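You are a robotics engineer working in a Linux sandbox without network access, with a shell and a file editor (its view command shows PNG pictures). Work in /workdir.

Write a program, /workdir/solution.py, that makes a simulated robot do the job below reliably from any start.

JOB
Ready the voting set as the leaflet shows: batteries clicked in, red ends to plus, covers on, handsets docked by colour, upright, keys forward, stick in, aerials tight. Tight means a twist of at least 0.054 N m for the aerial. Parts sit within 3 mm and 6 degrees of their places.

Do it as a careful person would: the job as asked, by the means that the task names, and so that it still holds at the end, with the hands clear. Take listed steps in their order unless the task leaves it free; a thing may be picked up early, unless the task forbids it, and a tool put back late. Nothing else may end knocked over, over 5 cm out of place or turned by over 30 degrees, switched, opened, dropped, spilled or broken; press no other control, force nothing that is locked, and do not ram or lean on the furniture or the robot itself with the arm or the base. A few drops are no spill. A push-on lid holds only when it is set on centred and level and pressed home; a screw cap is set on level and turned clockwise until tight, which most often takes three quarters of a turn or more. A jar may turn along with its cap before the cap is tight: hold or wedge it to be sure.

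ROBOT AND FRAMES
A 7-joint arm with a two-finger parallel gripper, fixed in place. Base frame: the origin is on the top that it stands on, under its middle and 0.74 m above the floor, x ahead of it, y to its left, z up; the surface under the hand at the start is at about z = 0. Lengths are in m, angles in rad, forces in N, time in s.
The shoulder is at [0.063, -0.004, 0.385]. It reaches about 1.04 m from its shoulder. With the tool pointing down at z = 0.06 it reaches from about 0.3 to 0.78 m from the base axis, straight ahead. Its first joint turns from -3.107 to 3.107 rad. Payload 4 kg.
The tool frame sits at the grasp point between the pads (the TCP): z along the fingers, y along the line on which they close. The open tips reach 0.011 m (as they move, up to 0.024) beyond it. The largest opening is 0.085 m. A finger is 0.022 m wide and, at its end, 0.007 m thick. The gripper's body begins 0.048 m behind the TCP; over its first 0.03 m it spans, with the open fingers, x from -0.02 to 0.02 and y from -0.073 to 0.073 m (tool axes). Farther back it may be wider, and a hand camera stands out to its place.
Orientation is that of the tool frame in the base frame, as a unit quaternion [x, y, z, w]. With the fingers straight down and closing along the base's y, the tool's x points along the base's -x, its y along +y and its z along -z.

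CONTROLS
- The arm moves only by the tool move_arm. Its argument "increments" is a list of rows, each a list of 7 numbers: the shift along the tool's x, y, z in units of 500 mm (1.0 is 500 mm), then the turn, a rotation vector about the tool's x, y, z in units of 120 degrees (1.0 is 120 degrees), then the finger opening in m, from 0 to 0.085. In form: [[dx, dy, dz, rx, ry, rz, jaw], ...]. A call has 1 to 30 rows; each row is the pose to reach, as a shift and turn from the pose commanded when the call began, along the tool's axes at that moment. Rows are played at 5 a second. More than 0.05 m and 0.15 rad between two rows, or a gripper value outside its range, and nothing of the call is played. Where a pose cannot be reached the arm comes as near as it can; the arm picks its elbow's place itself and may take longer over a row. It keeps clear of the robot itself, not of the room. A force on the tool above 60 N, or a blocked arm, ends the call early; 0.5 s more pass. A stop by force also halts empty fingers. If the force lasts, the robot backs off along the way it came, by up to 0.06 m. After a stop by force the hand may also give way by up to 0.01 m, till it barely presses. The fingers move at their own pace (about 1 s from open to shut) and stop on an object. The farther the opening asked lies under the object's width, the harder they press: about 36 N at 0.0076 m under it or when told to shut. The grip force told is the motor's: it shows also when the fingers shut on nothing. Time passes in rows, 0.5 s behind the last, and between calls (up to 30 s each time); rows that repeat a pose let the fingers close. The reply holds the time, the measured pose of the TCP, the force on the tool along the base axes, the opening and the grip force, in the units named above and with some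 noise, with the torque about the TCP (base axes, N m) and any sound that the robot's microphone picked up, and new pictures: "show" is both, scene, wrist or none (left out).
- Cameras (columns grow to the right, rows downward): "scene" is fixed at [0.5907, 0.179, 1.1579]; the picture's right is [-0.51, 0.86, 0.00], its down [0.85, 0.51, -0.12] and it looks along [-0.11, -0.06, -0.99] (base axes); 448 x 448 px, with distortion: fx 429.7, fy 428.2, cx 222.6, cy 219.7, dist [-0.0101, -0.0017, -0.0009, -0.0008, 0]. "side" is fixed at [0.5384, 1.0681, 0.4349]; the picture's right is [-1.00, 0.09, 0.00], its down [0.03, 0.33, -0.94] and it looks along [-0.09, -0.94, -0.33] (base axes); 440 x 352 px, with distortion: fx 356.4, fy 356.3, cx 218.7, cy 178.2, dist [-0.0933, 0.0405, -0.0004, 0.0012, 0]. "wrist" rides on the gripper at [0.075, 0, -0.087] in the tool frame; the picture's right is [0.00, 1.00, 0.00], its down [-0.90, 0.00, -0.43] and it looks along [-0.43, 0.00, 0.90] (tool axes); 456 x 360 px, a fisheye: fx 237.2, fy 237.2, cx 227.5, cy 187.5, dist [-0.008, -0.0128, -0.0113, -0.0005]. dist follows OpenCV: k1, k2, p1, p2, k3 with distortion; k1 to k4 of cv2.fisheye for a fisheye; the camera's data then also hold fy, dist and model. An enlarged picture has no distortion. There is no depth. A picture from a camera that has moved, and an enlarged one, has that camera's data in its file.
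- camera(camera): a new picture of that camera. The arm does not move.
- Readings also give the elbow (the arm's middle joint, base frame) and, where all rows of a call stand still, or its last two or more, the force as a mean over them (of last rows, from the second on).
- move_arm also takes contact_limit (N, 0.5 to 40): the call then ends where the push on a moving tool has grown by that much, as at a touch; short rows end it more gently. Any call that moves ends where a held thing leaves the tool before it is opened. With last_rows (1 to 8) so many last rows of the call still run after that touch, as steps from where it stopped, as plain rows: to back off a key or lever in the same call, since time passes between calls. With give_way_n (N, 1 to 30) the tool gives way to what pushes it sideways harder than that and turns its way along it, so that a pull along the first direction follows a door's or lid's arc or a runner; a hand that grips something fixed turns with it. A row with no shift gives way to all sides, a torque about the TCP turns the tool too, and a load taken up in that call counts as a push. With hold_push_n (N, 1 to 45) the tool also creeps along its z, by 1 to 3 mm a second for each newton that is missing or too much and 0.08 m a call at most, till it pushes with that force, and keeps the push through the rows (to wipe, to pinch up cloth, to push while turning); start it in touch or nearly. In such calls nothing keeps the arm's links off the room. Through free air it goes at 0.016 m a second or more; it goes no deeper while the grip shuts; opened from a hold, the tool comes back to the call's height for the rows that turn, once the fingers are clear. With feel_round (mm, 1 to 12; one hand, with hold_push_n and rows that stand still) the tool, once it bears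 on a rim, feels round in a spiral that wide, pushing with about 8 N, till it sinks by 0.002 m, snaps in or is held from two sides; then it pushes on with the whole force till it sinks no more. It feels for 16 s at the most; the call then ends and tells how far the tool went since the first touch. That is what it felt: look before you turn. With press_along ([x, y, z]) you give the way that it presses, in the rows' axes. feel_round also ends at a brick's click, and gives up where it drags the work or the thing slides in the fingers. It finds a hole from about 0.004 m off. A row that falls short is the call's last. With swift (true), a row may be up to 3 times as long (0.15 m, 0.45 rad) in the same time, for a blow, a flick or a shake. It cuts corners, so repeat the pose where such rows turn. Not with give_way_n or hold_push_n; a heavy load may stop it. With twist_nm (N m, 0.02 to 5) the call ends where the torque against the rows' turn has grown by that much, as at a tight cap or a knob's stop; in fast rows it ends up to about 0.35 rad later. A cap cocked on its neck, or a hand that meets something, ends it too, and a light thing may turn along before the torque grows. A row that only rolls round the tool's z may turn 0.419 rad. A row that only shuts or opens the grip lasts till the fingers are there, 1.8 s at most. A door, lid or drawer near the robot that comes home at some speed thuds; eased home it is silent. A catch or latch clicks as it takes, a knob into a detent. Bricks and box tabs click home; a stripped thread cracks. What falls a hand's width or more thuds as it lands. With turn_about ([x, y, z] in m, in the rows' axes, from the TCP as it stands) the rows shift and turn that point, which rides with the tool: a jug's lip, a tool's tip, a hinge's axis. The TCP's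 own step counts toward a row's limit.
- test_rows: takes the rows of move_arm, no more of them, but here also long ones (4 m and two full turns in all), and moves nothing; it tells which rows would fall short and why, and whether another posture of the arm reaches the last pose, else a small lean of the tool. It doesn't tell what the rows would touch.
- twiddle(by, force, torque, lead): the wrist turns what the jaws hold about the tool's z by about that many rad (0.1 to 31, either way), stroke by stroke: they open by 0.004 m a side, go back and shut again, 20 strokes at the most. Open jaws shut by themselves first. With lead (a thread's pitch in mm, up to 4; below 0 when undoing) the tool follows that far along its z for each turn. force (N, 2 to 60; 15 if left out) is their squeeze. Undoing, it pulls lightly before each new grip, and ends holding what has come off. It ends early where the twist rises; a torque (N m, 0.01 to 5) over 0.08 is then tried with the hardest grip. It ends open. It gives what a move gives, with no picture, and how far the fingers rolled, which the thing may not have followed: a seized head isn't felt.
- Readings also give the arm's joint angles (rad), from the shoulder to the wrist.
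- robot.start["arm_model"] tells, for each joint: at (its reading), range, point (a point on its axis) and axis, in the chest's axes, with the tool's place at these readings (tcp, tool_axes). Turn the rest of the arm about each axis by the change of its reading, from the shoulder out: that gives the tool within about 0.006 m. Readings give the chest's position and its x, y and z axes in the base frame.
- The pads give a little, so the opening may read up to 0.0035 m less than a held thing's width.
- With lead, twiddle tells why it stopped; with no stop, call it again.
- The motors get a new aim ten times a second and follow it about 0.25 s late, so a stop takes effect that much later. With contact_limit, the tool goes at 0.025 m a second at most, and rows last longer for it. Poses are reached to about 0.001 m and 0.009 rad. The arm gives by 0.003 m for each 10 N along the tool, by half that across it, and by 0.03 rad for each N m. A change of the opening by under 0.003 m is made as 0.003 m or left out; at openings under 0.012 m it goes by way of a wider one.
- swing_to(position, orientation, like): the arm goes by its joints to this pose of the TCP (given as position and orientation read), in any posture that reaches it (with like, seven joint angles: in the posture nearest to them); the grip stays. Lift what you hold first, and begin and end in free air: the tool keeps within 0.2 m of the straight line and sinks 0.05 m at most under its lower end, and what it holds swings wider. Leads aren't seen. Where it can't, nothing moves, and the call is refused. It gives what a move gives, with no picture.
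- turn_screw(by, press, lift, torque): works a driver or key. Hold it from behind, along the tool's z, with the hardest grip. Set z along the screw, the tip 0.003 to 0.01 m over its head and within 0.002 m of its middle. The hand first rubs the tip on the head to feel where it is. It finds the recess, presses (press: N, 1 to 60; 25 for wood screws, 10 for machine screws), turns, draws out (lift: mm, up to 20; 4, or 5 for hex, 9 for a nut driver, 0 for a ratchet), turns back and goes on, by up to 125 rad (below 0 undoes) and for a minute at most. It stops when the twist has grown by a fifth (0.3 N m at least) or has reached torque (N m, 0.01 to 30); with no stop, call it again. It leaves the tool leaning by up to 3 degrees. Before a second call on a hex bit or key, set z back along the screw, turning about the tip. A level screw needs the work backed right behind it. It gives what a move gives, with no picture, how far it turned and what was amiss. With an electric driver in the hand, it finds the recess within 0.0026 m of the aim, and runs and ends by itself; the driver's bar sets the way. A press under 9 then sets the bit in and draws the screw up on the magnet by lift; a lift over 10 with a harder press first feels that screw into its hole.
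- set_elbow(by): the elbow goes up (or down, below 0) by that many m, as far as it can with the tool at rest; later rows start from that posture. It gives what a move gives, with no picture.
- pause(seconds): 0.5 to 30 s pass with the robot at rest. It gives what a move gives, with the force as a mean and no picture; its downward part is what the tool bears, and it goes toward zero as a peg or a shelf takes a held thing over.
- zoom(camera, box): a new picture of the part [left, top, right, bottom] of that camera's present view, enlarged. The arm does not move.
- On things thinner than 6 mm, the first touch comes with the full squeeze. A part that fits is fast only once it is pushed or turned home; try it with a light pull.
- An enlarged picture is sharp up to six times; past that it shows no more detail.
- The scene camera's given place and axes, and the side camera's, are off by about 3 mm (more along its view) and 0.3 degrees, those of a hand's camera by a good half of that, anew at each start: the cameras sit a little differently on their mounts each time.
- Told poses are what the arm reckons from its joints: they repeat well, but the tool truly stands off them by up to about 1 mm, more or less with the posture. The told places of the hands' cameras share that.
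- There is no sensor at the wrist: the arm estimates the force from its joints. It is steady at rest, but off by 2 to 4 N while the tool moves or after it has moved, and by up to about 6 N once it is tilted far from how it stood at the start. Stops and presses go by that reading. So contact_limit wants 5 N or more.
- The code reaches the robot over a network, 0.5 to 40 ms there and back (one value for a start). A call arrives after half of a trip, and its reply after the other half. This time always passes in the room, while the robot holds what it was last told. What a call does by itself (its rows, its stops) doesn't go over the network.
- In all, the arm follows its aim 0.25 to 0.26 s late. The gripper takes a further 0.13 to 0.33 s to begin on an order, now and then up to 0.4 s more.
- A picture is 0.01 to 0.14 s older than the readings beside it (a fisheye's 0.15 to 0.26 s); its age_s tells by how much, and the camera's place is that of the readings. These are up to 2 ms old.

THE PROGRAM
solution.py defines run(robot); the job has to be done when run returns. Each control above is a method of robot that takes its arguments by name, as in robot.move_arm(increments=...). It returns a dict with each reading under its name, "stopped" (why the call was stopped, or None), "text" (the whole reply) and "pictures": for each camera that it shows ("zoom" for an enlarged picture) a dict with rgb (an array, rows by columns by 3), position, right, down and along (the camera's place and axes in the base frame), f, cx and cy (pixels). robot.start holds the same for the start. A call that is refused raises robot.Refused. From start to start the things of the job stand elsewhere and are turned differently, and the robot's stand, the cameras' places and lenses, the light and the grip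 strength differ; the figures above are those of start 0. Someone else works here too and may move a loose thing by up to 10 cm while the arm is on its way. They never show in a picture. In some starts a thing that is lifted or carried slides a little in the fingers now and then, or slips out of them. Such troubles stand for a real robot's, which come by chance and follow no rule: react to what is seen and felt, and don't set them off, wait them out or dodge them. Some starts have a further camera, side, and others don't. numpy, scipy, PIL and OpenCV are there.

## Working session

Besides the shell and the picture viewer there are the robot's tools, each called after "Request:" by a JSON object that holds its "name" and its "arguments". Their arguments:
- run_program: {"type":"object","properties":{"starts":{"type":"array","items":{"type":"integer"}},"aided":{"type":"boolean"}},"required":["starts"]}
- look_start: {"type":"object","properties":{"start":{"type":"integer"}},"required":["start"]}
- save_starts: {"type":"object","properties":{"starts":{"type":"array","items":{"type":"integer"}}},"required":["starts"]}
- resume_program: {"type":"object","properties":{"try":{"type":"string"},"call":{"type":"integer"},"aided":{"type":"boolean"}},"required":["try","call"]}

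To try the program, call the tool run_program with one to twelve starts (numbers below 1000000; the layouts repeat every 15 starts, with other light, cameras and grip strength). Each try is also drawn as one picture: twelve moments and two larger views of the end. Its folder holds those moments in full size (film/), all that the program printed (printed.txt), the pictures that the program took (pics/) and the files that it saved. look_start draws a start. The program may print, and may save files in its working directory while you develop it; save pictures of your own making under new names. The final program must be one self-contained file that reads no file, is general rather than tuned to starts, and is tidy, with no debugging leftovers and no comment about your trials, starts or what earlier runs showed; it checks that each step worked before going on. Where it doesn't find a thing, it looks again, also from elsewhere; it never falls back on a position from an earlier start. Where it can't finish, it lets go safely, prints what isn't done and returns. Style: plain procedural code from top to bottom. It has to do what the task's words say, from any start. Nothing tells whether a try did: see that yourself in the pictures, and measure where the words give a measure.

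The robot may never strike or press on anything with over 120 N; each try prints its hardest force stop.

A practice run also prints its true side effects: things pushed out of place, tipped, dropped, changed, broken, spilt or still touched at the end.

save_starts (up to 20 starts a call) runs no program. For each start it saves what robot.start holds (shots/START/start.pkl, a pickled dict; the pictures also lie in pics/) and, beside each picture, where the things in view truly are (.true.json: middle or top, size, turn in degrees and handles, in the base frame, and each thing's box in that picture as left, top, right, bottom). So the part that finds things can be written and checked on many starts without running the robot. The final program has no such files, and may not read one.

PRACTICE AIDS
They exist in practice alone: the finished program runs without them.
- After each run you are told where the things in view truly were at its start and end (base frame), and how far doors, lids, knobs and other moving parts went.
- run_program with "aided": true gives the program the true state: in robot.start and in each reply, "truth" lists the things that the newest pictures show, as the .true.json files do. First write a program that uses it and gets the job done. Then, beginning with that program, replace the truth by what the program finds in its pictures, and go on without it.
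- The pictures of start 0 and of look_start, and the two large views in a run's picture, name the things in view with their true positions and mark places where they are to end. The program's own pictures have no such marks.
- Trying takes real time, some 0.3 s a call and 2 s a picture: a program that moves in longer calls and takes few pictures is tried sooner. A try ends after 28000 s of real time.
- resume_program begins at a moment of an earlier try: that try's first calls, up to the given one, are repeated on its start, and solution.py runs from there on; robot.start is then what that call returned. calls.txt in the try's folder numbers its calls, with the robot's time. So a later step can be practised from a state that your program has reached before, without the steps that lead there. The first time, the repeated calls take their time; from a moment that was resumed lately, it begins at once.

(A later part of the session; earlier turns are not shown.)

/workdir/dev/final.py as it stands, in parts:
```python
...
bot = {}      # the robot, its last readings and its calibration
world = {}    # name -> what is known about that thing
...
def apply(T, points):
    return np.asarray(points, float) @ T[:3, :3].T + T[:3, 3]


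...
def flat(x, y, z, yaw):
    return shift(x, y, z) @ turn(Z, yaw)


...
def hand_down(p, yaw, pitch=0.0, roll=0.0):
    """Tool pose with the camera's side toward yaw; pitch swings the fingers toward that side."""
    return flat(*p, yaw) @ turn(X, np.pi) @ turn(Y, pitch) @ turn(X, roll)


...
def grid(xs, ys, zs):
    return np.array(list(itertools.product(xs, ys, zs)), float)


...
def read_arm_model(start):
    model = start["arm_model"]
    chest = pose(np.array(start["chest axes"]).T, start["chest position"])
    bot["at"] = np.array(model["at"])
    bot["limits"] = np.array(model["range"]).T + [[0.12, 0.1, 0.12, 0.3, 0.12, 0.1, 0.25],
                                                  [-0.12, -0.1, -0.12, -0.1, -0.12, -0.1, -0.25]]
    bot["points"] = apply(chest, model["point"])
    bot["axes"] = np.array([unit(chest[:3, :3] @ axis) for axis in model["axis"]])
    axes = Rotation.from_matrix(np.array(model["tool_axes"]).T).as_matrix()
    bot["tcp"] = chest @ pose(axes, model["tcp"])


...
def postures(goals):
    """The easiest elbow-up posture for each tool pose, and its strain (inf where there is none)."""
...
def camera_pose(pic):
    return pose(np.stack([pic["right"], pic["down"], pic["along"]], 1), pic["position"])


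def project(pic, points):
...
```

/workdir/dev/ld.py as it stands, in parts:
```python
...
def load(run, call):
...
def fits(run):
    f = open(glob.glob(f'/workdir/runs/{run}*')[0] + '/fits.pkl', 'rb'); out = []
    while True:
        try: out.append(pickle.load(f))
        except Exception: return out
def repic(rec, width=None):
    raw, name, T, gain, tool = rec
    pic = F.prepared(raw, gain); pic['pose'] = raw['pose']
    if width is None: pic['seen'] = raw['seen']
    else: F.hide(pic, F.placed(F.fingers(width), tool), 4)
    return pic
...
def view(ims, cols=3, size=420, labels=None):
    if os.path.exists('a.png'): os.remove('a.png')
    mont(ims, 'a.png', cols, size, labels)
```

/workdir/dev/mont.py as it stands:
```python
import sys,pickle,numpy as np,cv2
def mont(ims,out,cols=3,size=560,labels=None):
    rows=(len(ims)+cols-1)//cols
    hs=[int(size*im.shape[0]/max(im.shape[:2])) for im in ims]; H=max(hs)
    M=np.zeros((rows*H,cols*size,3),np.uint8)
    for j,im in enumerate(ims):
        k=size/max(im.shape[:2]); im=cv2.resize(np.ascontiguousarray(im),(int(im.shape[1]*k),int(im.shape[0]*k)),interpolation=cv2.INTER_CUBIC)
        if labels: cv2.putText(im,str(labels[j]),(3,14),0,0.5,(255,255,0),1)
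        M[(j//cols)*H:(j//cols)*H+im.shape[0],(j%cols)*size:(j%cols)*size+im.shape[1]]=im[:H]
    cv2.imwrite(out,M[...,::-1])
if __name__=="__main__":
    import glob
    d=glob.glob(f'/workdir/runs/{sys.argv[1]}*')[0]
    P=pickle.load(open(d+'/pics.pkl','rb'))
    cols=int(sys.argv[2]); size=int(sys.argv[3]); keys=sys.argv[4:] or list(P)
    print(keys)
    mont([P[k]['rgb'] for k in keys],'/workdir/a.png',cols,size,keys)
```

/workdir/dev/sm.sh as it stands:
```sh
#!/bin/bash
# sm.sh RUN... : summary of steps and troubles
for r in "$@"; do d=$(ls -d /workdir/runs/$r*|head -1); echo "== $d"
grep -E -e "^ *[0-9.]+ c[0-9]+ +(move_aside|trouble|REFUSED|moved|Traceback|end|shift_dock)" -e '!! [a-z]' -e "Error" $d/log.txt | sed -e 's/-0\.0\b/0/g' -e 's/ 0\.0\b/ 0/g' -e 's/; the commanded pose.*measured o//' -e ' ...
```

```bash
cd /workdir/dev; cat > t.py <<'EOF'
from ld import *
import json, pickle, glob
for s in list(range(15))+[20,35,50,2005]:
    st = pickle.load(open(f'/workdir/shots/{s}/start.pkl','rb'))
    F.bot.clear(); F.read_arm_model(st)
    tr = json.load(open(glob.glob(f'/workdir/shots/{s}/pics/*scene.true.json')[0]))
    tr = tr if isinstance(tr,list) else tr['things']
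    d = [t for t in tr if t['name']=='voting dock'][0]
    c = d.get('centre') or d.get('middle'); D = F.flat(c[0],c[1],0.022,d['yaw']*F.DEG)
    out=[]
    for side in (-1,1):
        p = F.apply(D,(side*0.117,0.042,0.115))
        goals=[F.hand_down(p+[0,0,dz],a*F.DEG) for dz in (0,0.06) for a in range(0,360,45)]
        q,cost=F.postures(goals)
        out.append((np.round(p[:2],3).tolist(),round(np.linalg.norm(p[:2]-F.bot['points'][1,:2]),3),np.round(cost.reshape(2,-1).min(1),2).tolist()))
    print(s,np.round(F.bot['points'][1],3),out)
print(st['arm_model']['range'])
EOF
python3 t.py; ./sm.sh 021_start2 021_start9
```

```text
0 [ 0.063 -0.004  0.385] [([0.496, 0.011], np.float64(0.434), [0.0, 0.0]), ([0.334, -0.157], np.float64(0.311), [0.06, 0.01])]
1 [ 0.063 -0.004  0.385] [([0.51, -0.005], np.float64(0.447), [0.0, 0.0]), ([0.348, -0.173], np.float64(0.331), [0.0, 0.0])]
2 [ 0.06  -0.005  0.385] [([0.365, 0.02], np.float64(0.306), [0.13, 0.03]), ([0.572, 0.13], np.float64(0.529), [0.0, 0.0])]
3 [ 0.063 -0.005  0.385] [([0.34, -0.061], np.float64(0.283), [0.29, 0.13]), ([0.532, 0.074], np.float64(0.476), [0.0, 0.0])]
4 [ 0.058 -0.005  0.385] [([0.721, -0.253], np.float64(0.708), [0.19, 0.42]), ([0.559, -0.085], np.float64(0.506), [0.0, 0.0])]
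5 [ 0.056 -0.004  0.385] [([0.621, -0.053], np.float64(0.567), [0.0, 0.0]), ([0.765, -0.237], np.float64(0.746), [inf, inf])]
6 [ 0.064 -0.004  0.385] [([0.594, 0.069], np.float64(0.536), [0.0, 0.0]), ([0.432, -0.099], np.float64(0.38), [0.0, 0.0])]
7 [ 0.065 -0.003  0.385] [([0.598, 0.093], np.float64(0.542), [0.0, 0.0]), ([0.393, -0.02], np.float64(0.329), [0.01, 0.0])]
8 [ 0.058 -0.005  0.385] [([0.645, 0.041], np.float64(0.589), [0.0, 0.0]), ([0.477, -0.121], np.float64(0.435), [0.0, 0.0])]
9 [ 0.06  -0.005  0.385] [([0.562, 0.053], np.float64(0.506), [0.0, 0.0]), ([0.452, -0.154], np.float64(0.42), [0.0, 0.0])]
10 [ 0.063 -0.005  0.385] [([0.469, -0.03], np.float64(0.407), [0.0, 0.0]), ([0.366, -0.241], np.float64(0.385), [0.0, 0.0])]
11 [ 0.061 -0.005  0.385] [([0.632, 0.05], np.float64(0.574), [0.0, 0.0]), ([0.443, -0.088], np.float64(0.391), [0.0, 0.0])]
12 [ 0.061 -0.005  0.385] [([0.555, 0.047], np.float64(0.497), [0.0, 0.0]), ([0.39, -0.118], np.float64(0.348), [0.0, 0.0])]
13 [ 0.059 -0.005  0.385] [([0.521, 0.014], np.float64(0.463), [0.0, 0.0]), ([0.319, -0.103], np.float64(0.278), [0.38, 0.19])]
14 [ 0.058 -0.005  0.385] [([0.495, -0.021], np.float64(0.437), [0.0, 0.0]), ([0.333, -0.189], np.float64(0.331), [0.01, 0.0])]
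20 [ 0.059 -0.005  0.385] [([0.621, -0.053], np.float64(0.564), [0.0, 0.0]), ([0.765, -0.237], np.float64(0.743), [inf, inf])]
35 [ 0.056 -0.004  0.385] [([0.621, -0.053], np.float64(0.567), [0.0, 0.0]), ([0.765, -0.237], np.float64(0.746), [inf, inf])]
50 [ 0.057 -0.004  0.385] [([0.621, -0.053], np.float64(0.566), [0.0, 0.0]), ([0.765, -0.237], np.float64(0.746), [inf, inf])]
2005 [ 0.058 -0.005  0.385] [([0.469, -0.03], np.float64(0.412), [0.0, 0.0]), ([0.366, -0.241], np.float64(0.388), [0.0, 0.0])]
[[-3.05433, 3.05433], [-2.19911, 2.19911], [-3.05433, 3.05433], [0.03491, 2.53073], [-3.05433, 3.05433], [-2.04204, 2.04204], [-3.05433, 3.05433]]
== /workdir/runs/021_start2
30.3 c18 moved blue cover [-5.5 1.5 0 0 0 -0.4]
117.0 c98 move_aside green handset list
169.3 c139 !! the held thing left the toolne [] z 90.0 F [0.2, 0, -0.9] w 0.0045
170.3 c140 trouble the battery 1 slipped out of the fingers
279.4 c234 move_aside battery 2 list
342.8 c280 trouble the battery 2 has moved in the fingers
412.5 c348 move_aside battery 4 list
420.6 c354 moved battery 4 [-4.3 2.6 0 0 0 -0.4]
429.6 c362 trouble the fingers did not close on the battery 4
438.5 c370 move_aside battery 4 list
450.7 c375 moved battery 4 [-5.3 2.9 0 0 0 -0.5]
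524.8 c446 move_aside orange cover list
580.5 c495 !! the held thing left the toolne [] z 67.6 F [0.1, -0.5, 0.6] w 0.0385
582.0 c496 trouble the orange cover slipped out of the fingers
587.9 c503 move_aside orange handset list
587.9 c503 trouble the hand cannot get at the orange handset
595.7 c509 move_aside orange handset list
595.7 c509 trouble the hand cannot get at the orange handset
602.8 c515 move_aside orange handset list
602.8 c515 trouble the hand cannot get at the orange handset
610.5 c521 move_aside orange handset list
610.5 c521 trouble the hand cannot get at the orange handset
618.0 c527 move_aside orange handset list
618.0 c527 trouble the hand cannot get at the orange handset
625.1 c529 end
== /workdir/runs/021_start9
105.5 c80 trouble the fingers did not close on the battery 4
170.1 c129 move_aside green handset list
322.4 c260 move_aside blue handset list
414.2 c337 move_aside battery 6 list
533.3 c438 !! it sank and bears again, or is held from two sides [] z 37.6 F [-0.2, -0.4, 1.2] w 0.0499
589.4 c490 !! it sank and bears again, or is held from two sides [] z 40.2 F [-0.7, -0.1, 0.1] w 0.0499
610.0 c513 move_aside blue cover list
687.0 c573 !! it sank and bears again, or is held from two sides [] z 43.0 F [0.2, 0.3, 0.7] w 0.0499
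709.4 c598 move_aside orange handset list
709.4 c598 trouble the hand cannot get at the orange handset
714.0 c604 move_aside orange handset list
714.0 c604 trouble the hand cannot get at the orange handset
718.8 c610 move_aside orange handset list
718.8 c610 trouble the hand cannot get at the orange handset
723.4 c616 move_aside orange handset list
723.4 c616 trouble the hand cannot get at the orange handset
728.0 c622 move_aside orange handset list
728.0 c622 trouble the hand cannot get at the orange handset
732.7 c628 move_aside orange handset list
732.7 c628 trouble the hand cannot get at the orange handset
737.6 c630 end
```

```bash
cd /workdir/dev; cat > t.py <<'EOF'
from ld import *
ims=[cv2.imread(glob.glob(f'/workdir/shots/{s}/pics/*scene.png')[0])[...,::-1] for s in (5,4)]
import pickle
fs=fits('021_start2')
# pictures that show the rack
load('021_start2',50)
R=F.world['rack']['pose']
best=[]
for run in ('021_start2','021_start9','021_start8'):
    load(run,50); R=F.world['rack']['pose']
    for k,rec in enumerate(fits(run)):
        pic=repic(rec)
        uv=F.project(pic,F.apply(R,F.grid(np.linspace(-.09,.09,7),(-.03,.03),(0,))))
        n=np.sum((uv>0).all(1)&(uv<pic['rgb'].shape[1::-1]).all(1))
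        best.append((n*pic['f']**0.5,run,k,n,pic['f']))
best.sort(reverse=True); print(best[:6])
for b in best[:2]:
    ims.append(fits(b[1])[b[2]][0]['rgb'])
view(ims,2,560)
EOF
python3 t.py
```

```text
Traceback (most recent call last):
  File "/workdir/dev/t.py", line 4, in <module>
    fs=fits('021_start2')
  File "/workdir/dev/ld.py", line 19, in fits
    f = open(glob.glob(f'/workdir/runs/{run}*')[0] + '/fits.pkl', 'rb'); out = []
FileNotFoundError: [Errno 2] No such file or directory: '/workdir/runs/021_start2/fits.pkl'
```

View /workdir/dev/a.png

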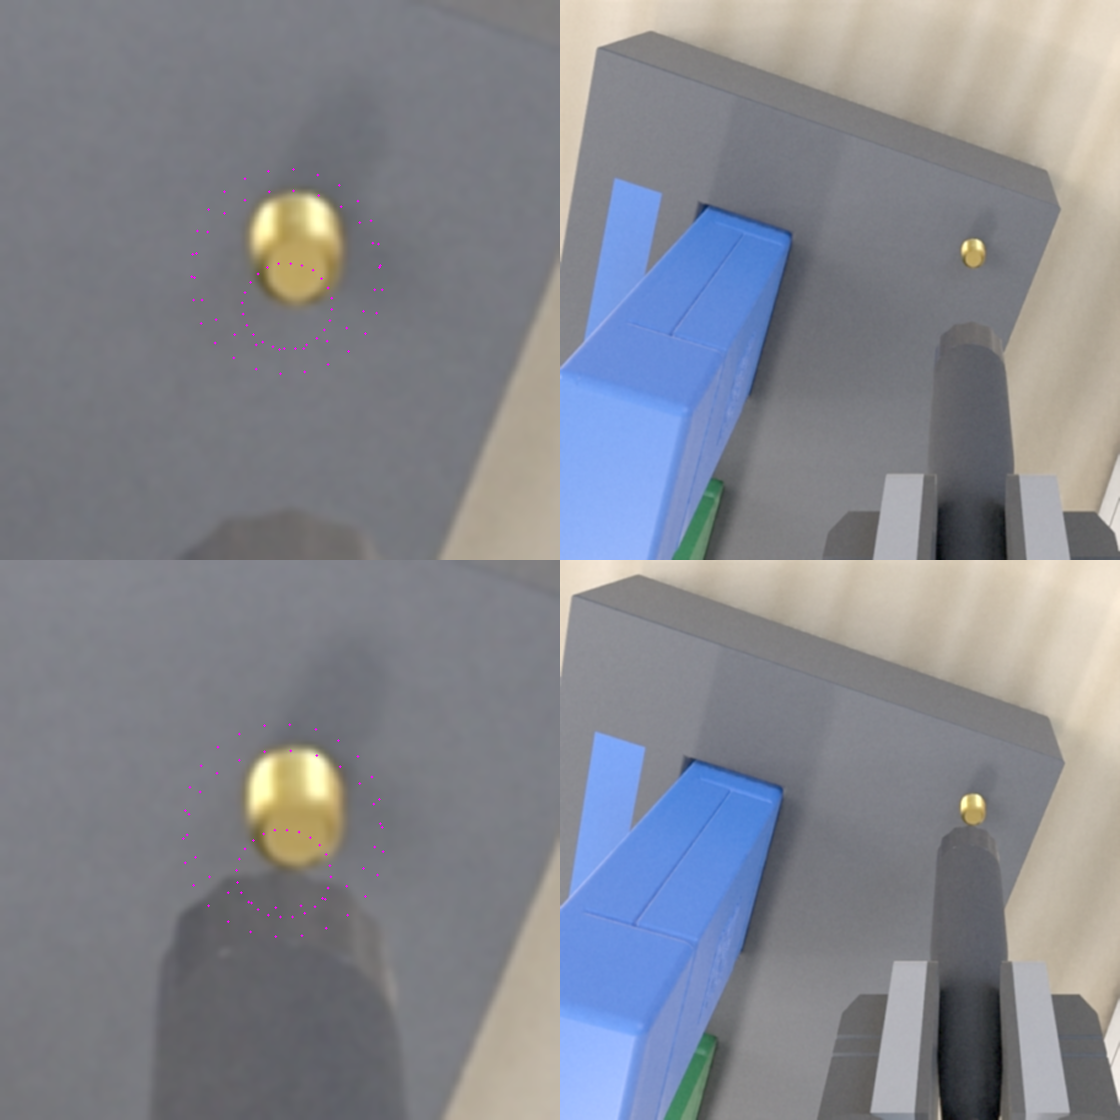

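```bash
cd /workdir/dev; ls ../runs/021_start9/pics | head -8; ls ../runs/021_start9/pics | wc -l; cat > t.py <<'EOF'
from ld import *
import json
ims=[cv2.imread(glob.glob(f'/workdir/shots/{s}/pics/*scene.png')[0])[...,::-1] for s in (5,4)]
best=[]
for run in ('021_start2','021_start9','021_start8'):
    load(run,50); R=F.world['rack']['pose']
    for j in glob.glob(f'/workdir/runs/{run}/pics/*.json'):
        if 'true' in j: continue
        pic=json.load(open(j))
        if 'position' not in pic: continue
        pic['pose']=F.camera_pose(pic)
        d=np.linalg.norm(pic['pose'][:3,3]-R[:3,3])
        if d>0.5: continue
        uv=F.project(pic,F.apply(R,F.grid(np.linspace(-.09,.09,7),(-.03,.03),(0,))))
        n=np.sum((uv>0).all(1)&(uv<2*np.array([pic['cx'],pic['cy']])).all(1))
        best.append((n*pic['f']/d,j,n,pic['f']))
best.sort(reverse=True); print(best[:4])
for b in best[:2]:
    ims.append(cv2.imread(b[1].replace('.json','.png'))[...,::-1])
view(ims,2,560)
EOF
python3 t.py
```

```text
000_scene.json
000_scene.png
000_side.json
000_side.png
000_wrist.json
000_wrist.png
005_zoom.json
005_zoom.png
206
[(np.float64(18932.151984712928), '/workdir/runs/021_start8/pics/023_wrist.json', np.int64(14), 237.2), (np.float64(16624.13557555873), '/workdir/runs/021_start8/pics/316_wrist.json', np.int64(14), 237.2), (np.float64(16551.264682654422), '/workdir/runs/021_start9/pics/107_wrist.json', np.int64(13), 237.2), (np.float64(16180.506594607843), '/workdir/runs/021_start8/pics/265_wrist.json', np.int64(14), 237.2)]
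```

View /workdir/dev/a.png

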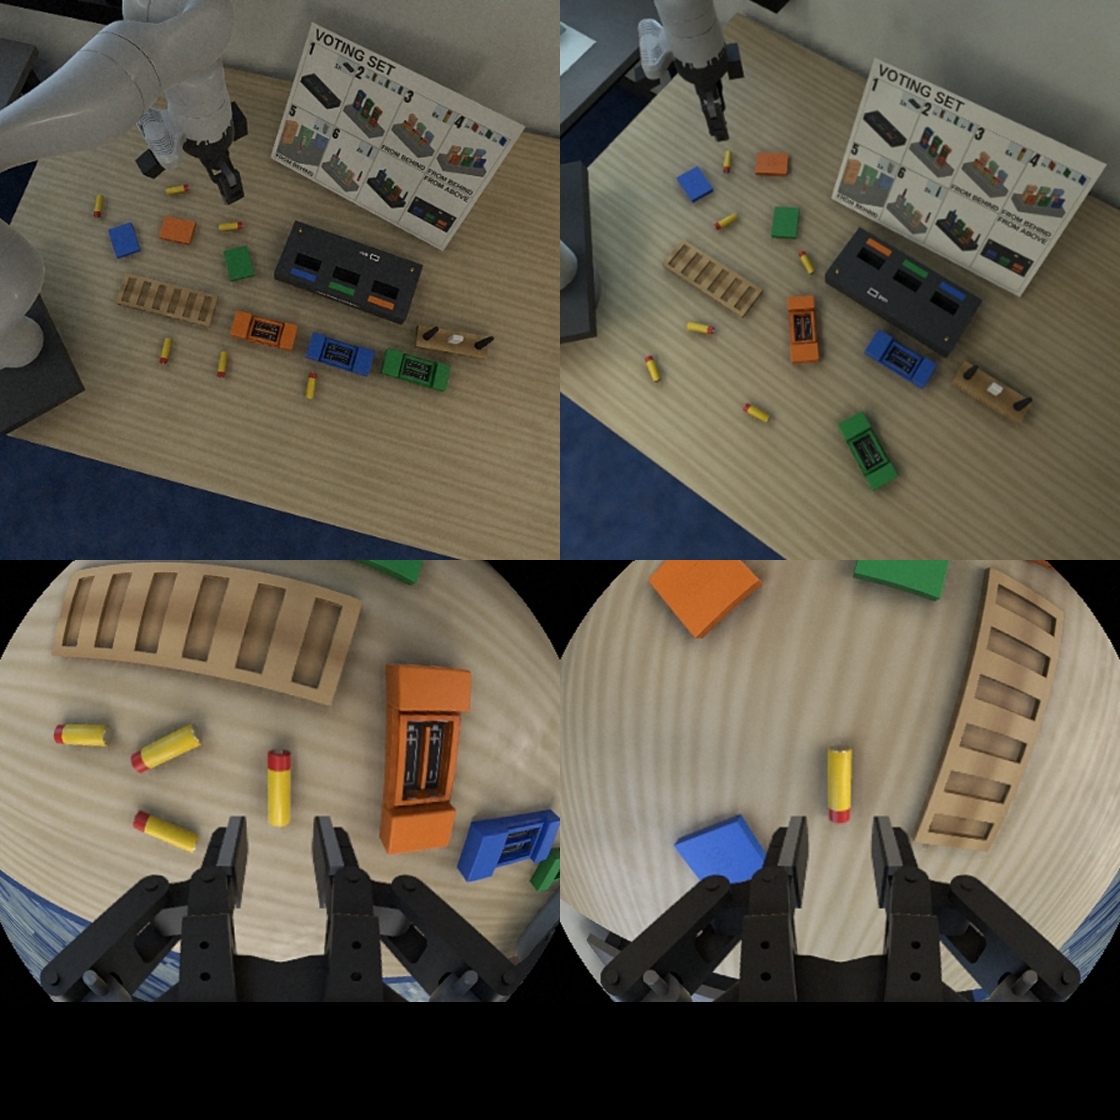

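```bash
cd /workdir; grep -hE "(regard|locate) f" runs/022_start8/log.txt runs/023_start8/log.txt runs/024_start8/log.txt | awk '{print $3,$4,$5,$6}' | tr '\n' ';' | cut -c1-1800; ls runs/022_start8/film | head -20
```

```text
locate f001 orange cover;regard f002 orange cover;locate f003 orange handset;locate f004 green cover;regard f005 green cover;locate f006 green handset;locate f007 blue cover;locate f009 blue cover;regard f010 blue cover;locate f011 blue cover;regard f012 blue cover;locate f013 blue handset;locate f014 orange handset;regard f015 orange handset;locate f016 orange handset;regard f017 orange handset;locate f018 dock d;locate f019 dock d;locate f020 green handset;regard f021 green handset;locate f023 green handset;regard f024 green handset;locate f026 green handset;regard f027 green handset;locate f029 green handset;regard f030 green handset;locate f032 green handset;regard f033 green handset;locate f035 green handset;regard f036 green handset;locate f001 green handset;regard f002 green handset;locate f003 green handset;regard f004 green handset;locate f005 green handset;regard f006 green handset;locate f007 dock d;locate f008 dock d;locate f009 blue handset;regard f010 blue handset;locate f011 blue handset;regard f012 blue handset;locate f013 blue handset;regard f014 blue handset;locate f015 dock d;locate f016 dock d;locate f017 stick d;locate f019 stick d;locate f021 stick d;locate f023 stick d;locate f025 stick d;locate f027 stick d;locate f001 stick d;locate f002 stick d;regard f003 stick d;locate f004 stick d;regard f005 stick d;locate f006 dock d;locate f007 dock d;locate f008 aerial 2;regard f009 aerial 2;regard f010 aerial 2;locate f012 aerial 1;regard f013 aerial 1;locate f014 dock d;locate f015 dock d;locate f017 aerial 2;regard f018 aerial 2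;locate f020 aerial 2;regard f021 aerial 2;locate f023 aerial 2;regard f024 aerial 2;locate f026 aerial 2;regard f027 aerial 2;
00_0s.png
01_51s.png
02_77s.png
03_118s.png
04_168s.png
05_242s.png
06_300s.png
07_417s.png
08_574s.png
09_751s.png
10_836s.png
11_956s.png
```

```bash
cd /workdir/dev; cat > t.py <<'EOF'
from ld import *
L=[('022',1),('022',16),('023',5),('023',13),('024',3),('024',4)]
ims=[cv2.imread(glob.glob(f'/workdir/runs/{r}*')[0]+f'/f{n:03d}.jpg')[...,::-1] for r,n in L]
view(ims,3,400)
EOF
python3 t.py
```

```text
(no output)
```

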